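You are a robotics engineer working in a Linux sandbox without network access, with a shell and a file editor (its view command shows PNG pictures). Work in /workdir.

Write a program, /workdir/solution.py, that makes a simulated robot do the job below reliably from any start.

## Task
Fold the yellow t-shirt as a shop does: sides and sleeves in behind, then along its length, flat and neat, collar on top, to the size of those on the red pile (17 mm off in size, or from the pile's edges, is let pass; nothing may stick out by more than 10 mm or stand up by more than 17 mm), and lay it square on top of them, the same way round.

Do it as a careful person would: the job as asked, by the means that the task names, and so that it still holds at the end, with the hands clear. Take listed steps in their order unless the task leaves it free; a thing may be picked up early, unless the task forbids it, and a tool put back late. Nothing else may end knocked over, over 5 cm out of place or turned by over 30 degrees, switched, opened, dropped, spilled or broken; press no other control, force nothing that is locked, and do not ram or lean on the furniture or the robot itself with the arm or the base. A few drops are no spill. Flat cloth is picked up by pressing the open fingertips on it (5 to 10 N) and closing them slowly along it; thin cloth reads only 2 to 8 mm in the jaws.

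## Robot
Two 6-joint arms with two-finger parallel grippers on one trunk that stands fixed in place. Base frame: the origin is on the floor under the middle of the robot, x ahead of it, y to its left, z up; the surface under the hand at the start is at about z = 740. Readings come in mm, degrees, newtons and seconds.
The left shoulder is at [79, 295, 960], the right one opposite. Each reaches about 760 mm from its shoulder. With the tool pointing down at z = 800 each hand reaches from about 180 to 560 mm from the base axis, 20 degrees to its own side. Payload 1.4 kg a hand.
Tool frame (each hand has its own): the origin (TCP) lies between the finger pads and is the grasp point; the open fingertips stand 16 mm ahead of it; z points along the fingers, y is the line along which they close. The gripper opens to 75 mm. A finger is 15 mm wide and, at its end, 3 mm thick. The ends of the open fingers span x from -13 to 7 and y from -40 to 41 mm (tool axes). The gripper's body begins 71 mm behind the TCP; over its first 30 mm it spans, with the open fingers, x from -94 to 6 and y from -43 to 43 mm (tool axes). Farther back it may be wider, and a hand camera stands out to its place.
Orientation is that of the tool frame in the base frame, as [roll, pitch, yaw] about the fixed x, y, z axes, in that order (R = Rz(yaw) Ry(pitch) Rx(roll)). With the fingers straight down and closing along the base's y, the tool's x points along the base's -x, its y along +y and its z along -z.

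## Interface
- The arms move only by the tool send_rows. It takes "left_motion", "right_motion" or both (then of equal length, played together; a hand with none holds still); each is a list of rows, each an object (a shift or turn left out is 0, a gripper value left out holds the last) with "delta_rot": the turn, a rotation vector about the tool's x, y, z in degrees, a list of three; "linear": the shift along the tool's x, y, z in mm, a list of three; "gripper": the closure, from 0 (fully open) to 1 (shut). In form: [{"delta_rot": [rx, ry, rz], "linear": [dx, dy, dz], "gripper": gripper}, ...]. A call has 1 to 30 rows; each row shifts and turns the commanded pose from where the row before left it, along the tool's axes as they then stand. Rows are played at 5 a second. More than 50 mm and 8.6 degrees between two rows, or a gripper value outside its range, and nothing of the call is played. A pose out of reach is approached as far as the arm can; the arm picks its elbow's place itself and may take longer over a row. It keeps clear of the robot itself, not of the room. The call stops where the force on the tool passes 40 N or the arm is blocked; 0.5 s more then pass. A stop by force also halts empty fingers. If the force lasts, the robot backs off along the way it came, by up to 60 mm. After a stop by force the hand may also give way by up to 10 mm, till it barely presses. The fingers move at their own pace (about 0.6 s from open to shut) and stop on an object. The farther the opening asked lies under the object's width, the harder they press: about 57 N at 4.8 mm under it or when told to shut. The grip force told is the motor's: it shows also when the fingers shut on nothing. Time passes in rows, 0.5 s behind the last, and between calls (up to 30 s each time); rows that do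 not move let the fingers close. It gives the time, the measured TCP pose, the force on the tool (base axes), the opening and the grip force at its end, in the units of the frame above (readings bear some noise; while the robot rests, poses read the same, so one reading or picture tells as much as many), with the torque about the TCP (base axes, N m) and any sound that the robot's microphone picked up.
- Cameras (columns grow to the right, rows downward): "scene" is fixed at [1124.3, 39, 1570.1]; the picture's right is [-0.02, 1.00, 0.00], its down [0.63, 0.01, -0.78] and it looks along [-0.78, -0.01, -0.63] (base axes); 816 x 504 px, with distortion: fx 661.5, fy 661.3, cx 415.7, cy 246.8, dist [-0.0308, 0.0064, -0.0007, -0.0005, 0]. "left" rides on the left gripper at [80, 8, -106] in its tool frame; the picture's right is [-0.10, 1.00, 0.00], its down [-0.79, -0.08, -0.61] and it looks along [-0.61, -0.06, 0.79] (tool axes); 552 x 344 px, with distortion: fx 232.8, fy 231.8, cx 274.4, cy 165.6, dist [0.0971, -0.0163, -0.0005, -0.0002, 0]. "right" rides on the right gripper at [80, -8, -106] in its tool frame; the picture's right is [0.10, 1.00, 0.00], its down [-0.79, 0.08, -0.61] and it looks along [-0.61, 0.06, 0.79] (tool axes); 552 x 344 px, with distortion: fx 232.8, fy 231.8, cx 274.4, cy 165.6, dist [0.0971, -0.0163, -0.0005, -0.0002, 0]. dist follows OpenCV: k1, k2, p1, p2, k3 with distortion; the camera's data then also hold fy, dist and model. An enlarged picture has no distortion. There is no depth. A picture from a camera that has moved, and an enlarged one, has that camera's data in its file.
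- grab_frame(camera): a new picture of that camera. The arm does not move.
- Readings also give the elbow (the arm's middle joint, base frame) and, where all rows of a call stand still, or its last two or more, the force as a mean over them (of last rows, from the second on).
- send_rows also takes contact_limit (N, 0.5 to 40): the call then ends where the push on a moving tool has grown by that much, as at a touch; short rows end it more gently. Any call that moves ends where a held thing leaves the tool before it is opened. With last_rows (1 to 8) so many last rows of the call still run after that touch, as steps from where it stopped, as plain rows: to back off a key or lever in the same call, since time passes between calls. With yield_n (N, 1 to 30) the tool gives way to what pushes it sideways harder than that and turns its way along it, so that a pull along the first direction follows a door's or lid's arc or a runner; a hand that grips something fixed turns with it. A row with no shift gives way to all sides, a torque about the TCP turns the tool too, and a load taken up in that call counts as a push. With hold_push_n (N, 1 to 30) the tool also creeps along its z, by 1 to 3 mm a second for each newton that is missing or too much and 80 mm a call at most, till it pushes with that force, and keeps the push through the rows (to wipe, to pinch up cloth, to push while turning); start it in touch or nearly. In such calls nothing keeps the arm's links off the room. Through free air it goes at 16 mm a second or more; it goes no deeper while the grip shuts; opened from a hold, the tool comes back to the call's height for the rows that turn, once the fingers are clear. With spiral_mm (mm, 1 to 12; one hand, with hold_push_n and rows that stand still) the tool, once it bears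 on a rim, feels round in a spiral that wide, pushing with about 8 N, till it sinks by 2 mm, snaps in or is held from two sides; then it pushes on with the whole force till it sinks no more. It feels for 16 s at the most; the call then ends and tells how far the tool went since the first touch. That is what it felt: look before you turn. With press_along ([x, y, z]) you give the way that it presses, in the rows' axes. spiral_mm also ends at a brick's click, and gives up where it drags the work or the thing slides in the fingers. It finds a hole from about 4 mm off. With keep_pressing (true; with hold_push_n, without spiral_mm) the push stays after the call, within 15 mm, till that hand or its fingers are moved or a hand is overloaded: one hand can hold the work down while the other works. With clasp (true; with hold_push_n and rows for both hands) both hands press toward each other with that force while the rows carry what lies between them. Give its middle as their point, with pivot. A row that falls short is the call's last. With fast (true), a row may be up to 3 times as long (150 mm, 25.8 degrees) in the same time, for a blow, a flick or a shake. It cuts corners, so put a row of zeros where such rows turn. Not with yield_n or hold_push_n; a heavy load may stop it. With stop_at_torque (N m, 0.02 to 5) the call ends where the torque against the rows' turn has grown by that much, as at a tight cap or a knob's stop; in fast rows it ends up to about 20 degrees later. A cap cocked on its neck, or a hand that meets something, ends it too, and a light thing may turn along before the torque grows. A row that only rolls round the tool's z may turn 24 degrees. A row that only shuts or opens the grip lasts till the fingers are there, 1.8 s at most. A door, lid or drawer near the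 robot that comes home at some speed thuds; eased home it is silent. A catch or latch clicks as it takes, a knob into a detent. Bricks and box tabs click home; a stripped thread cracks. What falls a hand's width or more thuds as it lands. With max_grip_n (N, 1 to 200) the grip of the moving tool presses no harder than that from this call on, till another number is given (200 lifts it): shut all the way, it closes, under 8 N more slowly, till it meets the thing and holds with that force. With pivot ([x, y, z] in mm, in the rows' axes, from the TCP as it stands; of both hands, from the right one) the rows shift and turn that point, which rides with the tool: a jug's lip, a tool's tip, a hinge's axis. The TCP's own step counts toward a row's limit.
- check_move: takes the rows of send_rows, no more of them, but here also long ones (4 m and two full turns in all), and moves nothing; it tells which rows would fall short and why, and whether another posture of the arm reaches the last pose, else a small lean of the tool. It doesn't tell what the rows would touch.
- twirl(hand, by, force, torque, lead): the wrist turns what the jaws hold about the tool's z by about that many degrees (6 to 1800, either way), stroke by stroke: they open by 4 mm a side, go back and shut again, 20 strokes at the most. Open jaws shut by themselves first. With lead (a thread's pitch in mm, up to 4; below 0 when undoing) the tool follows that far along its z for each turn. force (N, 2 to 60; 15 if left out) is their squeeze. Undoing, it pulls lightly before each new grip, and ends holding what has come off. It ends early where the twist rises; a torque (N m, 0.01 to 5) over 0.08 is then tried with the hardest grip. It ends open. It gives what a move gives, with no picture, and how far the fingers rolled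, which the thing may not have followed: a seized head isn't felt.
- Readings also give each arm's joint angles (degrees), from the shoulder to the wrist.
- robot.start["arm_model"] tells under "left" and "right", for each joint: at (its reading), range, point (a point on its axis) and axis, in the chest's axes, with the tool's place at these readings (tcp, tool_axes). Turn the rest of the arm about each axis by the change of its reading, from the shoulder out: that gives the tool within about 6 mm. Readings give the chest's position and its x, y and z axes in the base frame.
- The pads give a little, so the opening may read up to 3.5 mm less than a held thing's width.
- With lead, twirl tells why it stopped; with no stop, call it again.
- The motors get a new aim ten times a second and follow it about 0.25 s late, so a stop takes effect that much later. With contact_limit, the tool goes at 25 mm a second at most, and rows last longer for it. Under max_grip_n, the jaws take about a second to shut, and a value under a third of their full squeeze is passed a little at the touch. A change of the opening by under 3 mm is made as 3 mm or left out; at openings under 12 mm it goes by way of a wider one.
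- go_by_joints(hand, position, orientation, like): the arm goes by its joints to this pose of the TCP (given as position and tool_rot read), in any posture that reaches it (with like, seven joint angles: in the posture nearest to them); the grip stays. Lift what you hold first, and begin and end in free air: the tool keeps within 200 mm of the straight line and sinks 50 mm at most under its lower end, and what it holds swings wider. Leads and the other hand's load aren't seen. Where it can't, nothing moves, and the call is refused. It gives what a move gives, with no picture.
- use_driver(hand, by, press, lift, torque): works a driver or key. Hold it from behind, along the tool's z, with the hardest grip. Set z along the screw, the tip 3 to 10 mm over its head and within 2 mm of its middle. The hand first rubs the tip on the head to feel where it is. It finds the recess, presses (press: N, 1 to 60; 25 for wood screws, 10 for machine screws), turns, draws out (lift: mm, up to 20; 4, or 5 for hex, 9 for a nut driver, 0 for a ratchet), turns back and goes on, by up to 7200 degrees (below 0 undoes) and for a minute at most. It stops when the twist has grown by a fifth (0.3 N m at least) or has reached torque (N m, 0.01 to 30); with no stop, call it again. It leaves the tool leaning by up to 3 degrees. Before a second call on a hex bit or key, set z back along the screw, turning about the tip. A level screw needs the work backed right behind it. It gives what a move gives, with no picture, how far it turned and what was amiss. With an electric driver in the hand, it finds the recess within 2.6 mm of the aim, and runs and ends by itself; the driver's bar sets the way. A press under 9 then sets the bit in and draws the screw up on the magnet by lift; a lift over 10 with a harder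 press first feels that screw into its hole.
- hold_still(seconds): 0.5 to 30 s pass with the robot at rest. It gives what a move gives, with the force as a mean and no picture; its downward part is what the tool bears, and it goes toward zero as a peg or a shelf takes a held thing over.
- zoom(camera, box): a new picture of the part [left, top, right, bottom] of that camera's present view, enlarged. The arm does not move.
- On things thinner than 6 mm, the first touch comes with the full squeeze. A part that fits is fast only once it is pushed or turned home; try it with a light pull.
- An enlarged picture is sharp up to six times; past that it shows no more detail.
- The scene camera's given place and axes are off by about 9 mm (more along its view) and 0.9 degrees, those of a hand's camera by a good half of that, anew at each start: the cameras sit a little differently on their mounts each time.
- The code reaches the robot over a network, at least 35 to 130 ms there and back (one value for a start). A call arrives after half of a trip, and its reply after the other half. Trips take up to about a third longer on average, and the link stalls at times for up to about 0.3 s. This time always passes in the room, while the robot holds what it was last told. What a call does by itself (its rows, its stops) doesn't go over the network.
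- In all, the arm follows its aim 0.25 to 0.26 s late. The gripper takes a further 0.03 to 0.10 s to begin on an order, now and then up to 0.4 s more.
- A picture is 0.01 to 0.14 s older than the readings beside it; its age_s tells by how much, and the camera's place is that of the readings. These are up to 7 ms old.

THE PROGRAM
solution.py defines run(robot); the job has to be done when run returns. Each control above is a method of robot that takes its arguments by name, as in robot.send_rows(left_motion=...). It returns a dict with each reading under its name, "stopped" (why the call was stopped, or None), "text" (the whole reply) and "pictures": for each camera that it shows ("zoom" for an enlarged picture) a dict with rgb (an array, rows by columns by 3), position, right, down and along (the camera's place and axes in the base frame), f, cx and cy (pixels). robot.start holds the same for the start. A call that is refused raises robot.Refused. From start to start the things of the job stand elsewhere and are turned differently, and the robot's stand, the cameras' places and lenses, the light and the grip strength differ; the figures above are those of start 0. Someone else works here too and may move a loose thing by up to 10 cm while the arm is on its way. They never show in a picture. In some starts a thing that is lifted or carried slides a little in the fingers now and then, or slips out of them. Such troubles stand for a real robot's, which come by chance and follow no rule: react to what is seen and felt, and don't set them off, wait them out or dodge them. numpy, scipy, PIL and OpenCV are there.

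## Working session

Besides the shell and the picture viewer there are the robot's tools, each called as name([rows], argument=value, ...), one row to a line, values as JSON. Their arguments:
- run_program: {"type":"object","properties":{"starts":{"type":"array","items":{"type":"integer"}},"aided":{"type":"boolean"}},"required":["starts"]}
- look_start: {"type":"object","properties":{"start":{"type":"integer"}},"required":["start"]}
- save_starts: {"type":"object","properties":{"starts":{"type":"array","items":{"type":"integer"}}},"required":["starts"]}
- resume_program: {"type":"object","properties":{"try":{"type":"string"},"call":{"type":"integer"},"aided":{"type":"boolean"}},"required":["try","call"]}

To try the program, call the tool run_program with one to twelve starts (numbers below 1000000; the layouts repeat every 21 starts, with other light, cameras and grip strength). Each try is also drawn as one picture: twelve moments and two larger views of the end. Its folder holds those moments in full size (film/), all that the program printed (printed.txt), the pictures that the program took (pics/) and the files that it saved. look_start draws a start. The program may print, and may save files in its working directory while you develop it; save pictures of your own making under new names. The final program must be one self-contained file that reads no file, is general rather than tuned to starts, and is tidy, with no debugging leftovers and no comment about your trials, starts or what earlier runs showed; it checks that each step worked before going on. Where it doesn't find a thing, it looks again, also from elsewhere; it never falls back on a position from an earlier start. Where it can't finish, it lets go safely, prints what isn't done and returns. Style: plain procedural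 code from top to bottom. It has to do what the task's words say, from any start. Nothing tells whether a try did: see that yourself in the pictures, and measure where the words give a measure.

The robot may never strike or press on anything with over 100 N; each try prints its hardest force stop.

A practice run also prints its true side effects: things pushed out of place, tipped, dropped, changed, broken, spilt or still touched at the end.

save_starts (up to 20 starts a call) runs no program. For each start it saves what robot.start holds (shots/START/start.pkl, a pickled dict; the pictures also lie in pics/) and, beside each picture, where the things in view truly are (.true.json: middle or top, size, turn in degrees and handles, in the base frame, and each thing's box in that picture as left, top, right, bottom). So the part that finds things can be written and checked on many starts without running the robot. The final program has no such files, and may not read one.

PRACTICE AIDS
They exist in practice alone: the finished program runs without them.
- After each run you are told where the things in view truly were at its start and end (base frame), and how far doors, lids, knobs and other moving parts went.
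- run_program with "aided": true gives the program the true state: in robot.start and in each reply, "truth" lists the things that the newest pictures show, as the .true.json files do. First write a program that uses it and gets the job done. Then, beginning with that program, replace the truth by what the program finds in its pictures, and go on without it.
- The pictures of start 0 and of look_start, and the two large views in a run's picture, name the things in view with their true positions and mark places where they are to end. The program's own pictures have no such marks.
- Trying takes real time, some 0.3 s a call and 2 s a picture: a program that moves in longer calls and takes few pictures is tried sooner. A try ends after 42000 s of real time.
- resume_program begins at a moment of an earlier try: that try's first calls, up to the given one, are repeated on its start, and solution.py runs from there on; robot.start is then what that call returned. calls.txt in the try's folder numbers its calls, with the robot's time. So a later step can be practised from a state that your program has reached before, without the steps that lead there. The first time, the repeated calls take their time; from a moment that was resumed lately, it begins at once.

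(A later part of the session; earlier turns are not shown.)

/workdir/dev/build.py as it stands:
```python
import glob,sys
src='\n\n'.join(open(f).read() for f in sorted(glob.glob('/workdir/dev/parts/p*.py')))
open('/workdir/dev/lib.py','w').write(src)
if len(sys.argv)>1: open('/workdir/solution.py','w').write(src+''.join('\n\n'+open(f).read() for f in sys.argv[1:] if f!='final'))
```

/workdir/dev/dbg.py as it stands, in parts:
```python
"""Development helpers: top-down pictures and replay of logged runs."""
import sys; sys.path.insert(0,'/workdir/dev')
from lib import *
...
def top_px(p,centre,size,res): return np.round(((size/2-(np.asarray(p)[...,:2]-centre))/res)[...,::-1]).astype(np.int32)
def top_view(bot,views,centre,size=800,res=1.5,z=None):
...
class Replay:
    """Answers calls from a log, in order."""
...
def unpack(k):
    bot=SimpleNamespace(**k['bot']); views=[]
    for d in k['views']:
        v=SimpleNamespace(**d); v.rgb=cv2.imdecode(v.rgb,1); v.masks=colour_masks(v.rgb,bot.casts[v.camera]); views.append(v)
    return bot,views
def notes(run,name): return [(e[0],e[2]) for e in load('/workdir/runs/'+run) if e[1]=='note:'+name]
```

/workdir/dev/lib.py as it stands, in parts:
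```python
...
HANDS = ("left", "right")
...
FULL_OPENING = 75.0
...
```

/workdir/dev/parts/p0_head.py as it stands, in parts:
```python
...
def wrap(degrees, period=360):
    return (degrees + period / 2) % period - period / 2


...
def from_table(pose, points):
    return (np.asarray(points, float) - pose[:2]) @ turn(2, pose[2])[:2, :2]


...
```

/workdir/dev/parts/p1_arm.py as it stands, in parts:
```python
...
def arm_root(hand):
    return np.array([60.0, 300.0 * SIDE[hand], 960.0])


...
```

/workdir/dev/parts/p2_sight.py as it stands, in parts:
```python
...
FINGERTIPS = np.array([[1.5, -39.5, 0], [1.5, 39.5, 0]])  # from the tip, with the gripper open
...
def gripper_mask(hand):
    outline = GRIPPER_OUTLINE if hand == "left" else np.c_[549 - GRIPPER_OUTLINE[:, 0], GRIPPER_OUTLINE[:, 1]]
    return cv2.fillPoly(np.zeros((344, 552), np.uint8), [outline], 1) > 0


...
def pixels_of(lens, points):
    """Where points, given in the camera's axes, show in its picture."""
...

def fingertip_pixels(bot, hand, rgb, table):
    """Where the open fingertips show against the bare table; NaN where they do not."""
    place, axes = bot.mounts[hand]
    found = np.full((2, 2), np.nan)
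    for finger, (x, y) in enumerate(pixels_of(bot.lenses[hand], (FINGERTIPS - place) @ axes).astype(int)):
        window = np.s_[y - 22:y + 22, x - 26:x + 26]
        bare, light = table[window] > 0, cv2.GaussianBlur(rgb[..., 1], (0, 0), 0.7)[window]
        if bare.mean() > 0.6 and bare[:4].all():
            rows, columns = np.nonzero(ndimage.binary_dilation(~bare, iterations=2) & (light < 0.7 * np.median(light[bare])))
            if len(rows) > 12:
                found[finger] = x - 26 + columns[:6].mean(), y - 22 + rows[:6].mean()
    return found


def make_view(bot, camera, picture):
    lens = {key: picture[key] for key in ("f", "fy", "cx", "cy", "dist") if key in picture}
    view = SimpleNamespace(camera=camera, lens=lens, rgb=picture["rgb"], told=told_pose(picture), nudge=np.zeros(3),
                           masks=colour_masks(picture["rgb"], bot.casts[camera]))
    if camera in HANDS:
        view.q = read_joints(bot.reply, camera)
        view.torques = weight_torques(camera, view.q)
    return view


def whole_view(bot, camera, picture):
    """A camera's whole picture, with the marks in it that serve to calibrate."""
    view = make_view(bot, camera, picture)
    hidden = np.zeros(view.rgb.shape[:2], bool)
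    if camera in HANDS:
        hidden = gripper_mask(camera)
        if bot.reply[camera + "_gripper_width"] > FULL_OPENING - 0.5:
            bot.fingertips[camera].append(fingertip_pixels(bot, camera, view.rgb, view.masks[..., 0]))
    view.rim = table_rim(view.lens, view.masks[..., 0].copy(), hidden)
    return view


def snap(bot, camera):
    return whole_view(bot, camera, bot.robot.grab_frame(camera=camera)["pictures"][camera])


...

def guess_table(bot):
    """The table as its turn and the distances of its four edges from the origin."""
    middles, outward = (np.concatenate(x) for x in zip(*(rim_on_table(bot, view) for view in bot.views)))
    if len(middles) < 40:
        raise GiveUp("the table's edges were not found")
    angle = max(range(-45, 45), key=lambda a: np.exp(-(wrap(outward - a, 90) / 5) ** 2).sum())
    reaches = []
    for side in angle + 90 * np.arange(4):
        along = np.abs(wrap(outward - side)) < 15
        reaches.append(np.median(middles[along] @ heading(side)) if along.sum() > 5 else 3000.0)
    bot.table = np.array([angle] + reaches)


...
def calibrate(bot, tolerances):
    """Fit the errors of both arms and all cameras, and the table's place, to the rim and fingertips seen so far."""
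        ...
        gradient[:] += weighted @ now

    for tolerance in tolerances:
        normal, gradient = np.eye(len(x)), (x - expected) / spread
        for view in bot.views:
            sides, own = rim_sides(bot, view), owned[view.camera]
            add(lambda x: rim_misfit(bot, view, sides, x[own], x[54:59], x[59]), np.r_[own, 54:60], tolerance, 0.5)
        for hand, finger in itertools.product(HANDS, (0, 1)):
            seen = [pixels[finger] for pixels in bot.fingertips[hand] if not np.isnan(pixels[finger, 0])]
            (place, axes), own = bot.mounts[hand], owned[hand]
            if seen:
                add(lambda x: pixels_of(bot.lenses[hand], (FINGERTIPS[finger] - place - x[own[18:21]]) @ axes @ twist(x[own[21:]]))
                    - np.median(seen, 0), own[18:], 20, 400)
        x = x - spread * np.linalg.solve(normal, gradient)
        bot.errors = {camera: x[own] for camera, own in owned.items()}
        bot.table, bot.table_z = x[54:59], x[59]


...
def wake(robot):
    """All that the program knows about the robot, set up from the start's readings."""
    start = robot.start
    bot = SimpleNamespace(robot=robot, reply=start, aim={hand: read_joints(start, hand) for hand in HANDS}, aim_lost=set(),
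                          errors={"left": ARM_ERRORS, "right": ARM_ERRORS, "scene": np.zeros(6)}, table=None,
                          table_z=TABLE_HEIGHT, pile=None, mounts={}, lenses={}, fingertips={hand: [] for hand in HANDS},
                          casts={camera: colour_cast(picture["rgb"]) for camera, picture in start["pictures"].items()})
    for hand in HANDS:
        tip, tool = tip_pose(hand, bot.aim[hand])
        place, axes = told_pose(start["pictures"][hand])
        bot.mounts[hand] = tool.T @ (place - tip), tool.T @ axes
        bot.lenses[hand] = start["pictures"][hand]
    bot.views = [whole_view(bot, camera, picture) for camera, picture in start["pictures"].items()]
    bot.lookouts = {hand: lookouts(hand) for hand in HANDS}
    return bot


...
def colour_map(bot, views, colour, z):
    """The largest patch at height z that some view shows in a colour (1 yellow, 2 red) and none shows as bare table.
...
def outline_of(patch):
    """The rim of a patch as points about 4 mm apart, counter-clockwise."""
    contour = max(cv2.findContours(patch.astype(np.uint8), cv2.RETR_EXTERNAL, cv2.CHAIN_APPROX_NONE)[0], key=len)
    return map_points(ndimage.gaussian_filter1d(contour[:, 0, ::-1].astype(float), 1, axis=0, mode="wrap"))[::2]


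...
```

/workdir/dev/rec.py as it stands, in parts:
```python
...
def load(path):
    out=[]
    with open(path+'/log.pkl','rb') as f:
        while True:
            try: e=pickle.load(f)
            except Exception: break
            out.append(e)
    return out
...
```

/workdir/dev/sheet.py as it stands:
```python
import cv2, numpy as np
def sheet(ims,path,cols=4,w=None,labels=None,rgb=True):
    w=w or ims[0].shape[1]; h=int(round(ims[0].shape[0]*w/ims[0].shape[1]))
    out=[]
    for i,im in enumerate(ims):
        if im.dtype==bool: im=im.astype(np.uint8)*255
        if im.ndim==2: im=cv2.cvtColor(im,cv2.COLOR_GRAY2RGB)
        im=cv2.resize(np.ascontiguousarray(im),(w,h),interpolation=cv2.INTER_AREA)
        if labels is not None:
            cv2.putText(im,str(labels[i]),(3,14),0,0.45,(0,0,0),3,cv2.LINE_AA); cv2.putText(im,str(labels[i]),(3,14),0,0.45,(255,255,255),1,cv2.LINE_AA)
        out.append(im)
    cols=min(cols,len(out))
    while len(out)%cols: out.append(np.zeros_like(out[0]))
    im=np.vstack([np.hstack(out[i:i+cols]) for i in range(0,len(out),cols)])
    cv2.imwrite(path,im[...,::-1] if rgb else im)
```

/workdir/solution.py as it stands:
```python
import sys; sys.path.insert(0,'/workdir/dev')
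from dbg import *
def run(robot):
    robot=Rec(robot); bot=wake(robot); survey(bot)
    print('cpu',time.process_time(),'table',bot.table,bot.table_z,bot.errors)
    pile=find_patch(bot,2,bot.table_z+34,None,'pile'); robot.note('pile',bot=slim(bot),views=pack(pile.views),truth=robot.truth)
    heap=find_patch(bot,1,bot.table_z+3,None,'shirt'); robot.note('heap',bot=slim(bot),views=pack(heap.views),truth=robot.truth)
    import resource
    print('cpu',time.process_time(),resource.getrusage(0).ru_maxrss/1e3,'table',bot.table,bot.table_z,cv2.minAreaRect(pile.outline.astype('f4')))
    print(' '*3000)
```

View /workdir/view/a.png

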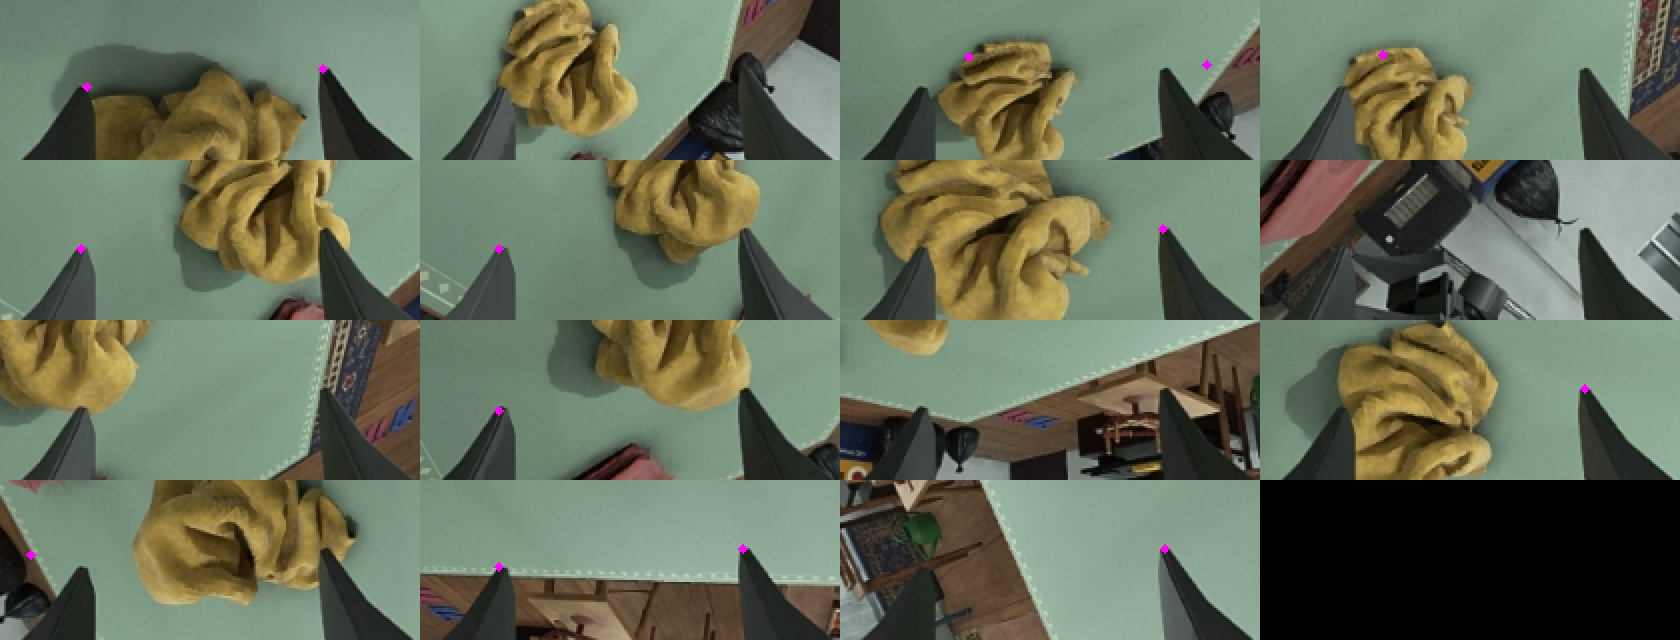

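```bash
cd /workdir/dev; python3 - <<'EOF'
import re
s=open('parts/p2_sight.py').read()
a=s.index('def fingertip_pixels'); b=s.index('def make_view')
s=s[:a]+'''def fingertip_pixels(bot, hand):
    """Where the open fingertips show: the tops of what stays dark in all of a hand's pictures. NaN if unclear."""
    place, axes = bot.mounts[hand]
    found = np.full((2, 2), np.nan)
    for finger, (x, y) in enumerate(pixels_of(bot.lenses[hand], (FINGERTIPS - place) @ axes).astype(int)):
        light = np.percentile([view.rgb[y - 24:y + 24, x - 28:x + 28, 1] for view in bot.views if view.camera == hand], 75, 0)
        labels, _ = ndimage.label(light < (np.median(light[:8]) + np.percentile(light[-8:], 15)) / 2)
        rows, columns = np.nonzero((labels > 0) & (labels == labels[-1, light[-1].argmin()]))
        if len(rows) > 20 and rows[0] > 0:
            found[finger] = x - 28 + columns[:5].mean(), y - 24.5 + rows[:5].mean()
    return found


'''+s[b:]
s=s.replace('''    hidden = np.zeros(view.rgb.shape[:2], bool)
    if camera in HANDS:
        hidden = gripper_mask(camera)
        if bot.reply[camera + "_gripper_width"] > FULL_OPENING - 0.5:
            bot.fingertips[camera].append(fingertip_pixels(bot, camera, view.rgb, view.masks[..., 0]))
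''','''    hidden = gripper_mask(camera) if camera in HANDS else np.zeros(view.rgb.shape[:2], bool)
''')
s=s.replace('''            seen = [pixels[finger] for pixels in bot.fingertips[hand] if not np.isnan(pixels[finger, 0])]
            (place, axes), own = bot.mounts[hand], owned[hand]
            if seen:
''','''            (place, axes), own, seen = bot.mounts[hand], owned[hand], bot.fingertips[hand][finger]
            if not np.isnan(seen[0]):
''').replace("- np.median(seen, 0), own","- seen, own")
s=s.replace("fingertips={hand: [] for hand in HANDS},","fingertips={},")
s=s.replace("    guess_table(bot)\n    calibrate","    bot.fingertips = {hand: fingertip_pixels(bot, hand) for hand in HANDS}\n    guess_table(bot)\n    calibrate")
open('parts/p2_sight.py','w').write(s)
EOF
python3 build.py; cd ..; python3 - <<'EOF'
import sys; sys.path.insert(0,'/workdir/dev')
from dbg import *
for run in ('005_start30','005_start0','005_start2','005_start33'):
    r=Replay(run); bot=wake(r); ims=[]
    for i in range(10):
        bot.reply=r.send_rows(); bot.views+=[snap(bot,h) for h in HANDS]
    bot.fingertips = {hand: fingertip_pixels(bot, hand) for hand in HANDS}
    guess_table(bot); calibrate(bot,(20,12,7,4,2,1.2,1))
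    print([bot.fingertips[h].ravel() for h in HANDS],bot.table,[bot.errors[h][18:] for h in HANDS])
EOF
sed -i 's/^import sys; /import os; os.environ["OPENBLAS_NUM_THREADS"]="1"\nimport sys; /' solution.py
```

```text
[array([209.4, 152.9, 332. , 143.9]), array([207.6, 137.1, 344. , 147.5])] [  -0.8  980.2 1173.3 -208.7  554.4] [array([ 7.2,  3.6, -1.5, -0.3,  0.1, -0.1]), array([-2.3, -2.1,  6.4, -0.2,  0.5,  0.3])]
[array([210. , 148.7, 340.6, 139.1]), array([215.4, 146.9, 341. , 156.9])] [  44.7  936.7  987.3 -144.3  757.6] [array([ 0.1,  0.6,  1.9,  0.2, -0.4, -0.3]), array([ 7.2, -2.6,  2.1, -0.2, -0.1, -0.1])]
[array([211.4, 143.9, 336.6, 134.1]), array([202.6, 135.3, 337. , 147.5])] [  -0.3  970.3 1292.9 -197.9  408. ] [array([ 2. ,  0.7, -3.3, -0.1, -0.1, -0.1]), array([-0.9,  2.3,  5. , -0.4, -0.1, -0.3])]
[array([203. , 152.5, 332.6, 143.1]), array([208. , 129.7, 336. , 141.5])] [  -1.1  967.5 1135.7 -196.   558.3] [array([ 2.2,  4.1,  2.2,  0.7,  0.3, -0.1]), array([-1.5,  0.7, -2.4, -0. ,  0.2, -0.1])]
```

run_program(starts=[0,1,3,4,5,11,13,14,16,17,19,20], aided=true)

```text
start 0: the program ran to its end; ended at 57 s after 64 calls; force stops 0; side effects: none; picture: runs/006_start0/film.png
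truly, at the start (base frame, mm): yellow t-shirt middle [426.0, 78.0, 773.0], its own corners (two of the hem, then the upper outer ends) [[365.0, 58.0, 741.0], [403.0, 64.0, 741.0], [486.0, 2.0, 741.0], [349.0, 131.0, 741.0]], the middle of its top edge [521.0, 102.0, 741.0], 22% lying open; folded red t-shirt middle [627.0, -184.0, 771.0], turned -46.0 degrees; folded red t-shirt middle [625.0, -184.0, 750.0], turned -48.0 degrees
truly, at the end (base frame, mm): yellow t-shirt middle [426.0, 78.0, 773.0], its own corners (two of the hem, then the upper outer ends) [[365.0, 58.0, 741.0], [403.0, 64.0, 741.0], [486.0, 2.0, 741.0], [349.0, 131.0, 741.0]], the middle of its top edge [521.0, 102.0, 741.0], 22% lying open; folded red t-shirt middle [627.0, -184.0, 771.0], turned -46.0 degrees; folded red t-shirt middle [625.0, -184.0, 750.0], turned -48.0 degrees

start 1: the program ran to its end; ended at 49 s after 64 calls; force stops 0; side effects: none; picture: runs/006_start1/film.png
truly, at the start (base frame, mm): yellow t-shirt middle [508.0, -76.0, 773.0], its own corners (two of the hem, then the upper outer ends) [[446.0, -58.0, 741.0], [480.0, -75.0, 741.0], [513.0, -173.0, 741.0], [475.0, 11.0, 741.0]], the middle of its top edge [599.0, -112.0, 741.0], 22% lying open; folded red t-shirt middle [493.0, -376.0, 771.0], turned -109.0 degrees; folded red t-shirt middle [491.0, -370.0, 750.0], turned -112.0 degrees
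truly, at the end (base frame, mm): yellow t-shirt middle [508.0, -76.0, 773.0], its own corners (two of the hem, then the upper outer ends) [[446.0, -58.0, 741.0], [480.0, -75.0, 741.0], [513.0, -173.0, 741.0], [475.0, 11.0, 741.0]], the middle of its top edge [599.0, -112.0, 741.0], 22% lying open

start 3: the program ran to its end; ended at 50 s after 64 calls; force stops 0; side effects: none; picture: runs/006_start3/film.png
truly, at the start (base frame, mm): yellow t-shirt middle [465.0, -296.0, 772.0], its own corners (two of the hem, then the upper outer ends) [[426.0, -245.0, 741.0], [444.0, -279.0, 741.0], [413.0, -378.0, 741.0], [490.0, -206.0, 741.0]], the middle of its top edge [518.0, -379.0, 741.0], 22% lying open; folded red t-shirt middle [268.0, -499.0, 771.0], turned -131.0 degrees; folded red t-shirt middle [272.0, -495.0, 750.0], turned -133.0 degrees
truly, at the end (base frame, mm): yellow t-shirt middle [465.0, -296.0, 772.0], its own corners (two of the hem, then the upper outer ends) [[426.0, -245.0, 741.0], [444.0, -279.0, 741.0], [413.0, -378.0, 741.0], [490.0, -206.0, 741.0]], the middle of its top edge [518.0, -379.0, 741.0], 22% lying open

start 4: the program ran to its end; ended at 60 s after 64 calls; force stops 0; side effects: none; picture: runs/006_start4/film.png
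truly, at the start (base frame, mm): yellow t-shirt middle [561.0, 57.0, 773.0], its own corners (two of the hem, then the upper outer ends) [[498.0, 71.0, 741.0], [533.0, 56.0, 741.0], [573.0, -39.0, 741.0], [522.0, 142.0, 741.0]], the middle of its top edge [654.0, 28.0, 741.0], 22% lying open; folded red t-shirt middle [441.0, -298.0, 771.0], turned -76.0 degrees; folded red t-shirt middle [439.0, -289.0, 750.0], turned -79.0 degrees
truly, at the end (base frame, mm): yellow t-shirt middle [561.0, 57.0, 773.0], its own corners (two of the hem, then the upper outer ends) [[498.0, 71.0, 741.0], [533.0, 56.0, 741.0], [573.0, -39.0, 741.0], [522.0, 142.0, 741.0]], the middle of its top edge [654.0, 28.0, 741.0], 22% lying open; folded red t-shirt middle [441.0, -298.0, 771.0], turned -76.0 degrees; folded red t-shirt middle [439.0, -289.0, 750.0], turned -79.0 degrees

start 5: the program ran to its end; ended at 52 s after 64 calls; force stops 0; side effects: none; picture: runs/006_start5/film.png
truly, at the start (base frame, mm): yellow t-shirt middle [461.0, -253.0, 773.0], its own corners (two of the hem, then the upper outer ends) [[401.0, -230.0, 741.0], [434.0, -250.0, 741.0], [460.0, -349.0, 741.0], [434.0, -163.0, 741.0]], the middle of its top edge [550.0, -294.0, 741.0], 22% lying open; folded red t-shirt middle [522.0, -508.0, 771.0], turned -80.0 degrees; folded red t-shirt middle [522.0, -499.0, 750.0], turned -82.0 degrees
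truly, at the end (base frame, mm): yellow t-shirt middle [461.0, -253.0, 773.0], its own corners (two of the hem, then the upper outer ends) [[401.0, -230.0, 741.0], [434.0, -250.0, 741.0], [460.0, -349.0, 741.0], [434.0, -163.0, 741.0]], the middle of its top edge [550.0, -294.0, 741.0], 22% lying open; folded red t-shirt middle [522.0, -508.0, 771.0], turned -80.0 degrees; folded red t-shirt middle [522.0, -499.0, 750.0], turned -82.0 degrees

start 11: the program ran to its end; ended at 55 s after 64 calls; force stops 0; side effects: none; picture: runs/006_start11/film.png
truly, at the start (base frame, mm): yellow t-shirt middle [414.0, 140.0, 773.0], its own corners (two of the hem, then the upper outer ends) [[378.0, 87.0, 741.0], [404.0, 114.0, 741.0], [508.0, 115.0, 741.0], [321.0, 135.0, 741.0]], the middle of its top edge [476.0, 215.0, 741.0], 22% lying open
truly, at the end (base frame, mm): yellow t-shirt middle [414.0, 140.0, 773.0], its own corners (two of the hem, then the upper outer ends) [[378.0, 87.0, 741.0], [404.0, 114.0, 741.0], [508.0, 115.0, 741.0], [321.0, 135.0, 741.0]], the middle of its top edge [476.0, 215.0, 741.0], 22% lying open

start 13: the program ran to its end; ended at 58 s after 71 calls; force stops 0; side effects: none; picture: runs/006_start13/film.png
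truly, at the start (base frame, mm): yellow t-shirt middle [377.0, -372.0, 773.0], its own corners (two of the hem, then the upper outer ends) [[355.0, -311.0, 741.0], [362.0, -349.0, 741.0], [303.0, -434.0, 741.0], [428.0, -293.0, 741.0]], the middle of its top edge [403.0, -466.0, 741.0], 22% lying open; folded red t-shirt middle [116.0, -514.0, 771.0], turned -146.0 degrees; folded red t-shirt middle [114.0, -513.0, 750.0], turned -149.0 degrees
truly, at the end (base frame, mm): yellow t-shirt middle [377.0, -372.0, 773.0], its own corners (two of the hem, then the upper outer ends) [[355.0, -311.0, 741.0], [362.0, -349.0, 741.0], [303.0, -434.0, 741.0], [428.0, -293.0, 741.0]], the middle of its top edge [403.0, -466.0, 741.0], 22% lying open

start 14: the program crashed; ended at 21 s after 30 calls; force stops 0; side effects: none; picture: runs/006_start14/film.png
truly, at the start (base frame, mm): yellow t-shirt middle [329.0, 418.0, 772.0], its own corners (two of the hem, then the upper outer ends) [[296.0, 362.0, 741.0], [321.0, 391.0, 741.0], [424.0, 400.0, 741.0], [235.0, 407.0, 741.0]], the middle of its top edge [385.0, 498.0, 741.0], 22% lying open; folded red t-shirt middle [614.0, 161.0, 771.0], turned -40.0 degrees; folded red t-shirt middle [610.0, 165.0, 750.0], turned -43.0 degrees
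truly, at the end (base frame, mm): yellow t-shirt middle [329.0, 418.0, 772.0], its own corners (two of the hem, then the upper outer ends) [[296.0, 362.0, 741.0], [321.0, 391.0, 741.0], [424.0, 400.0, 741.0], [235.0, 407.0, 741.0]], the middle of its top edge [385.0, 498.0, 741.0], 22% lying open
1033.0] F[2.9, 2.0, 2.4] w75.1 
  #7 send_rows t=6.2 real=3/20 L [302.4, 107.8, 1074.3] F[-5.2, 0.5, -5.1] w75.1 R [304.2, -105.5, 1077.7] F[-2.3, -0.8, -1.3] w75.1 
  #10 send_rows t=7.9 real=3/25 L [256.3, 102.9, 1197.2] F[-3.1, -0.8, -5.9] w75.1 R [258.4, -103.9, 1200.7] F[0.3, -1.8, 0.8] w75.1 
  #13 send_rows t=10.2 real=5/32 L [307.4, 445.9, 949.5] F[2.7, 3.9, 0.0] w75.1 R [306.4, -439.7, 952.3] F[1.9, -0.4, 0.8] w75.1 
  #16 send_rows t=12.8 real=4/38 L [546.3, 249.0, 970.1] F[6.4, -0.2, 1.8] w75.1 R [543.3, -248.5, 965.6] F[-1.0, -0.3, 0.0] w75.1 
  #19 send_rows t=14.8 real=4/45 L [424.6, 156.3, 1289.4] F[2.9, -3.2, 6.8] w75.1 R [420.2, -158.0, 1295.6] F[-2.5, -0.9, -4.9] w75.1 
  #22 send_rows t=16.5 real=3/50 L [502.0, 147.8, 981.9] F[-7.0, 2.2, -4.0] w75.1 R [499.9, -153.7, 976.6] F[1.2, 0.1, 1.1] w75.1 
  #25 send_rows t=18.9 real=5/58 L [586.4, 511.8, 1197.4] F[-4.4, -3.6, -4.8] w75.1 R [588.8, -513.3, 1204.4] F[-5.9, 3.4, -4.5] w75.1 
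  #28 send_rows t=21.2 real=6/66 L [231.2, 643.3, 974.5] F[4.5, 2.5, -0.2] w75.1 R [232.9, -642.6, 974.2] F[5.2, -1.6, 0.2] w75.1 
cpu 1.991816944 table [     45.8    1101.3 -394882.2    -305.2     513.1] 739.8568885870129 {'left': array([-1.5,  0.2,  0.2,  3.1,  1.6, -0.9,  0. ,  0. ,  0.1,  0.4,  0.2,  0.2,  0. ,  0.1,  0.1,  0.1,  0.1,  0.1, -3.8,  2.7,  0.9,  0. , -0.3, -0.2]), 'right': array([ 0.9, -0.8, -0.1, -1.5,  0.3, -3. ,  0. ,  0.1,  0.1,  0.2,  0.2,  0.2,  0. ,  0.1,  0.1,  0.1,  0.1,  0.2, -2. ,  5.1,  2.4,  0. ,  0. , -0.3]), 'scene': array([ 1.6,  1.6, -2. ,  0. , -0.1, -0.8])}
Traceback (most recent call last):
  File "solution.py", line 7, in run
    pile=find_patch(bot,2,bot.table_z+34,None,'pile'); robot.note('pile',bot=slim(bot),views=pack(pile.views),truth=robot.truth)
  File "/workdir/dev/lib.py", line 637, in find_patch
    views += look_at(bot, everywhere if near is None else near, 3 if near is None else 2)
             ~~~~~~~^^^^^^^^^^^^^^^^^^^^^^^^^^^^^^^^^^^^^^^^^^^^^^^^^^^^^^^^^^^^^^^^^^^^^
  File "/workdir/dev/lib.py", line 575, in look_at
    points = at_height(points[np.linspace(0, len(points) - 1, 80).astype(int)], bot.table_z)
                       ~~~~~~^^^^^^^^^^^^^^^^^^^^^^^^^^^^^^^^^^^^^^^^^^^^^^^^^
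IndexError: index 0 is out of bounds for axis 0 with size 0

start 16: the program ran to its end; ended at 59 s after 64 calls; force stops 0; side effects: none; picture: runs/006_start16/film.png
truly, at the start (base frame, mm): yellow t-shirt middle [333.0, 381.0, 772.0], its own corners (two of the hem, then the upper outer ends) [[305.0, 323.0, 741.0], [327.0, 354.0, 741.0], [429.0, 371.0, 741.0], [241.0, 363.0, 741.0]], the middle of its top edge [382.0, 466.0, 741.0], 22% lying open; folded red t-shirt middle [543.0, 71.0, 771.0], turned -56.0 degrees; folded red t-shirt middle [542.0, 69.0, 750.0], turned -59.0 degrees
truly, at the end (base frame, mm): yellow t-shirt middle [333.0, 381.0, 772.0], its own corners (two of the hem, then the upper outer ends) [[305.0, 323.0, 741.0], [327.0, 354.0, 741.0], [429.0, 371.0, 741.0], [241.0, 363.0, 741.0]], the middle of its top edge [382.0, 466.0, 741.0], 22% lying open

start 17: the program ran to its end; ended at 49 s after 64 calls; force stops 0; side effects: none; picture: runs/006_start17/film.png
truly, at the start (base frame, mm): yellow t-shirt middle [367.0, 345.0, 773.0], its own corners (two of the hem, then the upper outer ends) [[334.0, 290.0, 741.0], [359.0, 319.0, 741.0], [462.0, 326.0, 741.0], [274.0, 336.0, 741.0]], the middle of its top edge [425.0, 424.0, 741.0], 22% lying open; folded red t-shirt middle [646.0, 93.0, 771.0], turned -30.0 degrees; folded red t-shirt middle [639.0, 99.0, 750.0], turned -33.0 degrees
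truly, at the end (base frame, mm): yellow t-shirt middle [367.0, 345.0, 773.0], its own corners (two of the hem, then the upper outer ends) [[334.0, 290.0, 741.0], [359.0, 319.0, 741.0], [462.0, 326.0, 741.0], [274.0, 336.0, 741.0]], the middle of its top edge [425.0, 424.0, 741.0], 22% lying open

start 19: the program ran to its end; ended at 60 s after 64 calls; force stops 0; side effects: none; picture: runs/006_start19/film.png
truly, at the start (base frame, mm): yellow t-shirt middle [371.0, -346.0, 773.0], its own corners (two of the hem, then the upper outer ends) [[353.0, -284.0, 741.0], [357.0, -322.0, 741.0], [292.0, -403.0, 741.0], [427.0, -271.0, 741.0]], the middle of its top edge [390.0, -442.0, 741.0], 22% lying open; folded red t-shirt middle [209.0, -594.0, 771.0], turned -157.0 degrees; folded red t-shirt middle [214.0, -587.0, 750.0], turned -160.0 degrees
truly, at the end (base frame, mm): yellow t-shirt middle [371.0, -346.0, 773.0], its own corners (two of the hem, then the upper outer ends) [[353.0, -284.0, 741.0], [357.0, -322.0, 741.0], [292.0, -403.0, 741.0], [427.0, -271.0, 741.0]], the middle of its top edge [390.0, -442.0, 741.0], 22% lying open

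start 20: the program ran to its end; ended at 55 s after 64 calls; force stops 0; side effects: none; picture: runs/006_start20/film.png
truly, at the start (base frame, mm): yellow t-shirt middle [606.0, -170.0, 773.0], its own corners (two of the hem, then the upper outer ends) [[542.0, -167.0, 741.0], [579.0, -175.0, 741.0], [635.0, -262.0, 741.0], [553.0, -92.0, 741.0]], the middle of its top edge [704.0, -182.0, 741.0], 22% lying open; folded red t-shirt middle [469.0, -533.0, 771.0], turned -81.0 degrees; folded red t-shirt middle [468.0, -524.0, 750.0], turned -84.0 degrees
truly, at the end (base frame, mm): yellow t-shirt middle [606.0, -170.0, 773.0], its own corners (two of the hem, then the upper outer ends) [[542.0, -167.0, 741.0], [579.0, -175.0, 741.0], [635.0, -262.0, 741.0], [553.0, -92.0, 741.0]], the middle of its top edge [704.0, -182.0, 741.0], 22% lying open
```

```bash
cd /workdir; grep "wall start" runs/006*/printed.txt | cut -c1-60; grep -h "^cpu" runs/006*/printed.txt | cut -c1-150 | grep -v "left"; grep -h "reach\|stop" runs/006*/printed.txt | cut -c1-300|head; tail -4 runs/006_start20/printed.txt | cut -c1-200; cat > /tmp/t.py <<'EOF'
from dbg import *
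import glob
ims=[];lab=[]
for s in [0, 1, 3, 4, 5, 11, 13, 16, 17, 19, 20]:
    run=f'006_start{s}'
    k=notes(run,'pile')[0][1]; bot,views=unpack(k); k2=notes(run,'heap')[0][1]; bot,v2=unpack(k2)
    T={}
    for e in load('/workdir/runs/'+run):
        for t in e[3].get('truth',[]): T[(t['name'],t['centre'][2]//10)]=t
    c=np.array([400,0.]); im=top_view(bot,views+v2,c,1500,3.6,z=742)
    p,u=colour_map(bot,views,2,bot.table_z+34); o=outline_of(p); r=cv2.minAreaRect(o.astype('f4'))
    top=[t for (n,z),t in T.items() if 'red' in n and z==77][0]; y=[t for (n,z),t in T.items() if 'yellow' in n][0]
    ps=np.r_[top['centre'][:2],top['yaw']]; loc=from_table(ps,o)
    p,u=colour_map(bot,v2,1,bot.table_z+2); oh=outline_of(p)
    print(s,bot.table,'pile ext',loc.min(0),loc.max(0),'dyaw %.1f'%wrap(r[2]-top['yaw'],90),'tips',[round(cv2.pointPolygonTest(oh.astype('f4'),tuple(q[:2]),True),1) for q in y['own_corners'][2:]+[y['neck']]],ps)
    cv2.polylines(im,[top_px(o,c,1500,3.6),top_px(oh,c,1500,3.6)],True,(0,0,255),1)
    cv2.polylines(im,[top_px(np.array([[-60,-420],[180,-420],[180,420],[-60,420]]),c,1500,3.6)],True,(255,255,255),1)
    for h in HANDS: cv2.circle(im,top_px(arm_root(h),c,1500,3.6),int(655/3.6),(255,255,0),1)
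    ims.append(im[70:-50]); lab.append(s)
sheet(ims,'/workdir/view/a.png',4,None,lab)
EOF
PYTHONPATH=dev python3 /tmp/t.py
```

```text
runs/006_start0/printed.txt:wall start 18:07:26
runs/006_start1/printed.txt:wall start 18:06:55
runs/006_start11/printed.txt:wall start 18:07:27
runs/006_start13/printed.txt:wall start 18:07:30
runs/006_start14/printed.txt:wall start 18:07:29
runs/006_start16/printed.txt:wall start 18:07:28
runs/006_start17/printed.txt:wall start 18:06:55
runs/006_start19/printed.txt:wall start 18:07:28
runs/006_start20/printed.txt:wall start 18:06:55
runs/006_start3/printed.txt:wall start 18:06:56
runs/006_start4/printed.txt:wall start 18:06:56
runs/006_start5/printed.txt:wall start 18:06:56
cpu 5.129603087 231.788 table [  44.1  935.1 1011.9 -145.   757.4] 739.374020827982 ((608.8259887695312, -198.49652099609375), (221.25465393066406, 18
cpu 5.223667256 229.352 table [  -1.5  972.1 1149.9 -201.5  560.5] 739.9583307361811 ((473.330078125, -384.04132080078125), (180.74929809570312, 214.8
cpu 4.957798276 232.92 table [  44.3  990.  1055.7 -204.9  707.4] 740.3076346887142 ((707.0253295898438, -108.56414794921875), (220.96002197265625, 18
cpu 5.876622231 235.212 table [  45.8 1249.5 -252.6  471.6 1031.8] 739.7230636451852 ((120.73341369628906, -505.7004699707031), (188.91159057617188, 2
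cpu 5.018454119 229.536 table [ -45.7  514.  1046.2 1258.8 -264.7] 739.801038185168 ((542.8643188476562, 67.8156509399414), (218.385498046875, 184.357
cpu 5.123670264 232.244 table [  45.5 1030.1 1205.4 -245.1  552.1] 739.8188175525323 ((626.2694091796875, 94.49002075195312), (222.95103454589844, 184
cpu 5.017516669 232.284 table [ -46.4 1027.7 1253.  -249.4  478.4] 739.7240666426422 ((181.82162475585938, -596.061279296875), (186.88392639160156, 22
cpu 5.152398818 228.916 table [  -1.1 1089.8 1014.7 -313.4  709.4] 740.6137540114063 ((462.01702880859375, -535.3594970703125), (219.98248291015625, 1
cpu 5.195749698 230.948 table [ -44.3 1029.7 1338.1 -253.   370.3] 740.489870180559 ((257.8678283691406, -487.0618896484375), (180.572265625, 226.6545
cpu 5.179162695 231.708 table [  -0.3 1046.5 1279.1 -264.1  466.4] 739.2180515019105 ((443.759765625, -301.79205322265625), (223.51974487304688, 181.9
cpu 5.165979876 231.5 table [  -0.8  984.4 1010.3 -211.   705.5] 740.0703490527588 ((512.387451171875, -510.9286193847656), (212.69387817382812, 183.2
  #58 send_rows t=50.9 real=9/160 L [463.5, 182.8, 1207.6] F[3.5, -2.5, 3.2] w74.9 R [463.4, -312.2, 1149.3] F[-1.5, 1.2, -1.7] w74.9 
  #61 send_rows t=54.9 real=8/170 L [459.5, 105.2, 1070.2] F[-3.8, -0.6, -2.2] w74.9 R [577.3, -144.4, 1108.9] F[-7.9, -2.3, -6.0] w74.9 
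cpu 5.152398818 228.916 table [  -1.1 1089.8 1014.7 -313.4  709.4] 740.6137540114063 ((462.01702880859375, -535.3594970703125), (219.98248291015625, 185.88365173339844), 8.337712287902832)
                                                                                                                                                                                                        Traceback (most recent call last):
  File "/tmp/t.py", line 1, in <module>
    from dbg import *
  File "/workdir/dev/dbg.py", line 3, in <module>
    from lib import *
  File "/workdir/dev/lib.py", line 8, in <module>
    import cv2
ModuleNotFoundError: No module named 'cv2'
```

View /workdir/view/a.png

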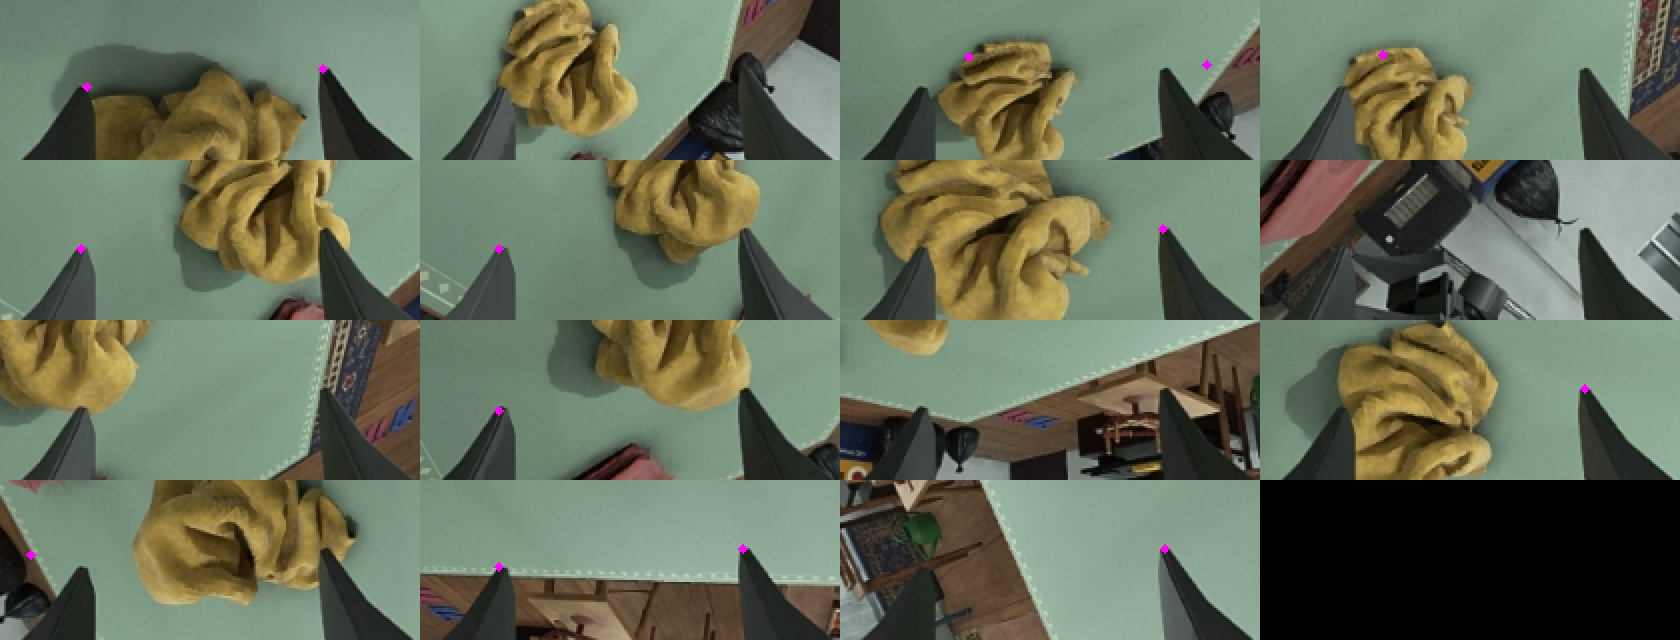

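```bash
cd /workdir; echo $PYTHONPATH; cat > /workdir/dev/py <<'EOF'
#!/bin/sh
PYTHONPATH=$PYTHONPATH:/workdir/dev exec python3 "$@"
EOF
chmod +x dev/py; dev/py /tmp/t.py
```

```text
0 [  44.1  935.1 1011.9 -145.   757.4] pile ext [ -93.4 -134. ] [90.7 88.3] dyaw -0.8 tips [1.1, 22.5, 8.1] [ 627. -184.  -46.]
1 [  -1.5  972.1 1149.9 -201.5  560.5] pile ext [ -77.1 -123.4] [105.9  92.8] dyaw -1.4 tips [14.1, 12.6, 9.8] [ 493. -376. -109.]
3 [ -44.3 1029.7 1338.1 -253.   370.3] pile ext [ -92.7 -127.6] [88.3 98.3] dyaw -0.7 tips [7.6, 10.2, 10.7] [ 268. -499. -131.]
4 [  -0.3 1046.5 1279.1 -264.1  466.4] pile ext [ -86.1 -109.1] [ 95.7 113.3] dyaw -0.0 tips [4.2, 20.2, 21.1] [ 441. -298.  -76.]
5 [  -0.8  984.4 1010.3 -211.   705.5] pile ext [ -91.  -116.1] [92.6 97.3] dyaw 1.1 tips [-1.0, 20.0, 16.1] [ 522. -508.  -80.]
11 [  44.3  990.  1055.7 -204.9  707.4] pile ext [ -94.4 -125.6] [91.2 96.7] dyaw -1.3 tips [4.0, 26.0, 14.9] [ 720. -101.  -42.]
13 [  45.8 1249.5 -252.6  471.6 1031.8] pile ext [-100.8 -114.8] [ 87.1 104.6] dyaw -1.2 tips [6.9, 6.1, 8.1] [ 116. -514. -146.]
16 [ -45.7  514.  1046.2 1258.8 -264.7] pile ext [ -87.1 -110.7] [ 98.  109.7] dyaw -0.9 tips [9.2, 13.4, 16.7] [543.  71. -56.]
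17 [  45.5 1030.1 1205.4 -245.1  552.1] pile ext [-110.9 -119.7] [ 73.2 102.8] dyaw 0.1 tips [-12.8, 40.1, -7.3] [646.  93. -30.]
19 [ -46.4 1027.7 1253.  -249.4  478.4] pile ext [ -68.  -120.5] [121.4 100.4] dyaw -1.5 tips [25.9, 3.8, 10.1] [ 209. -594. -157.]
20 [  -1.1 1089.8 1014.7 -313.4  709.4] pile ext [ -92.3 -117.2] [ 95.1 102.6] dyaw -0.7 tips [10.6, 18.6, 21.0] [ 469. -533.  -81.]
```

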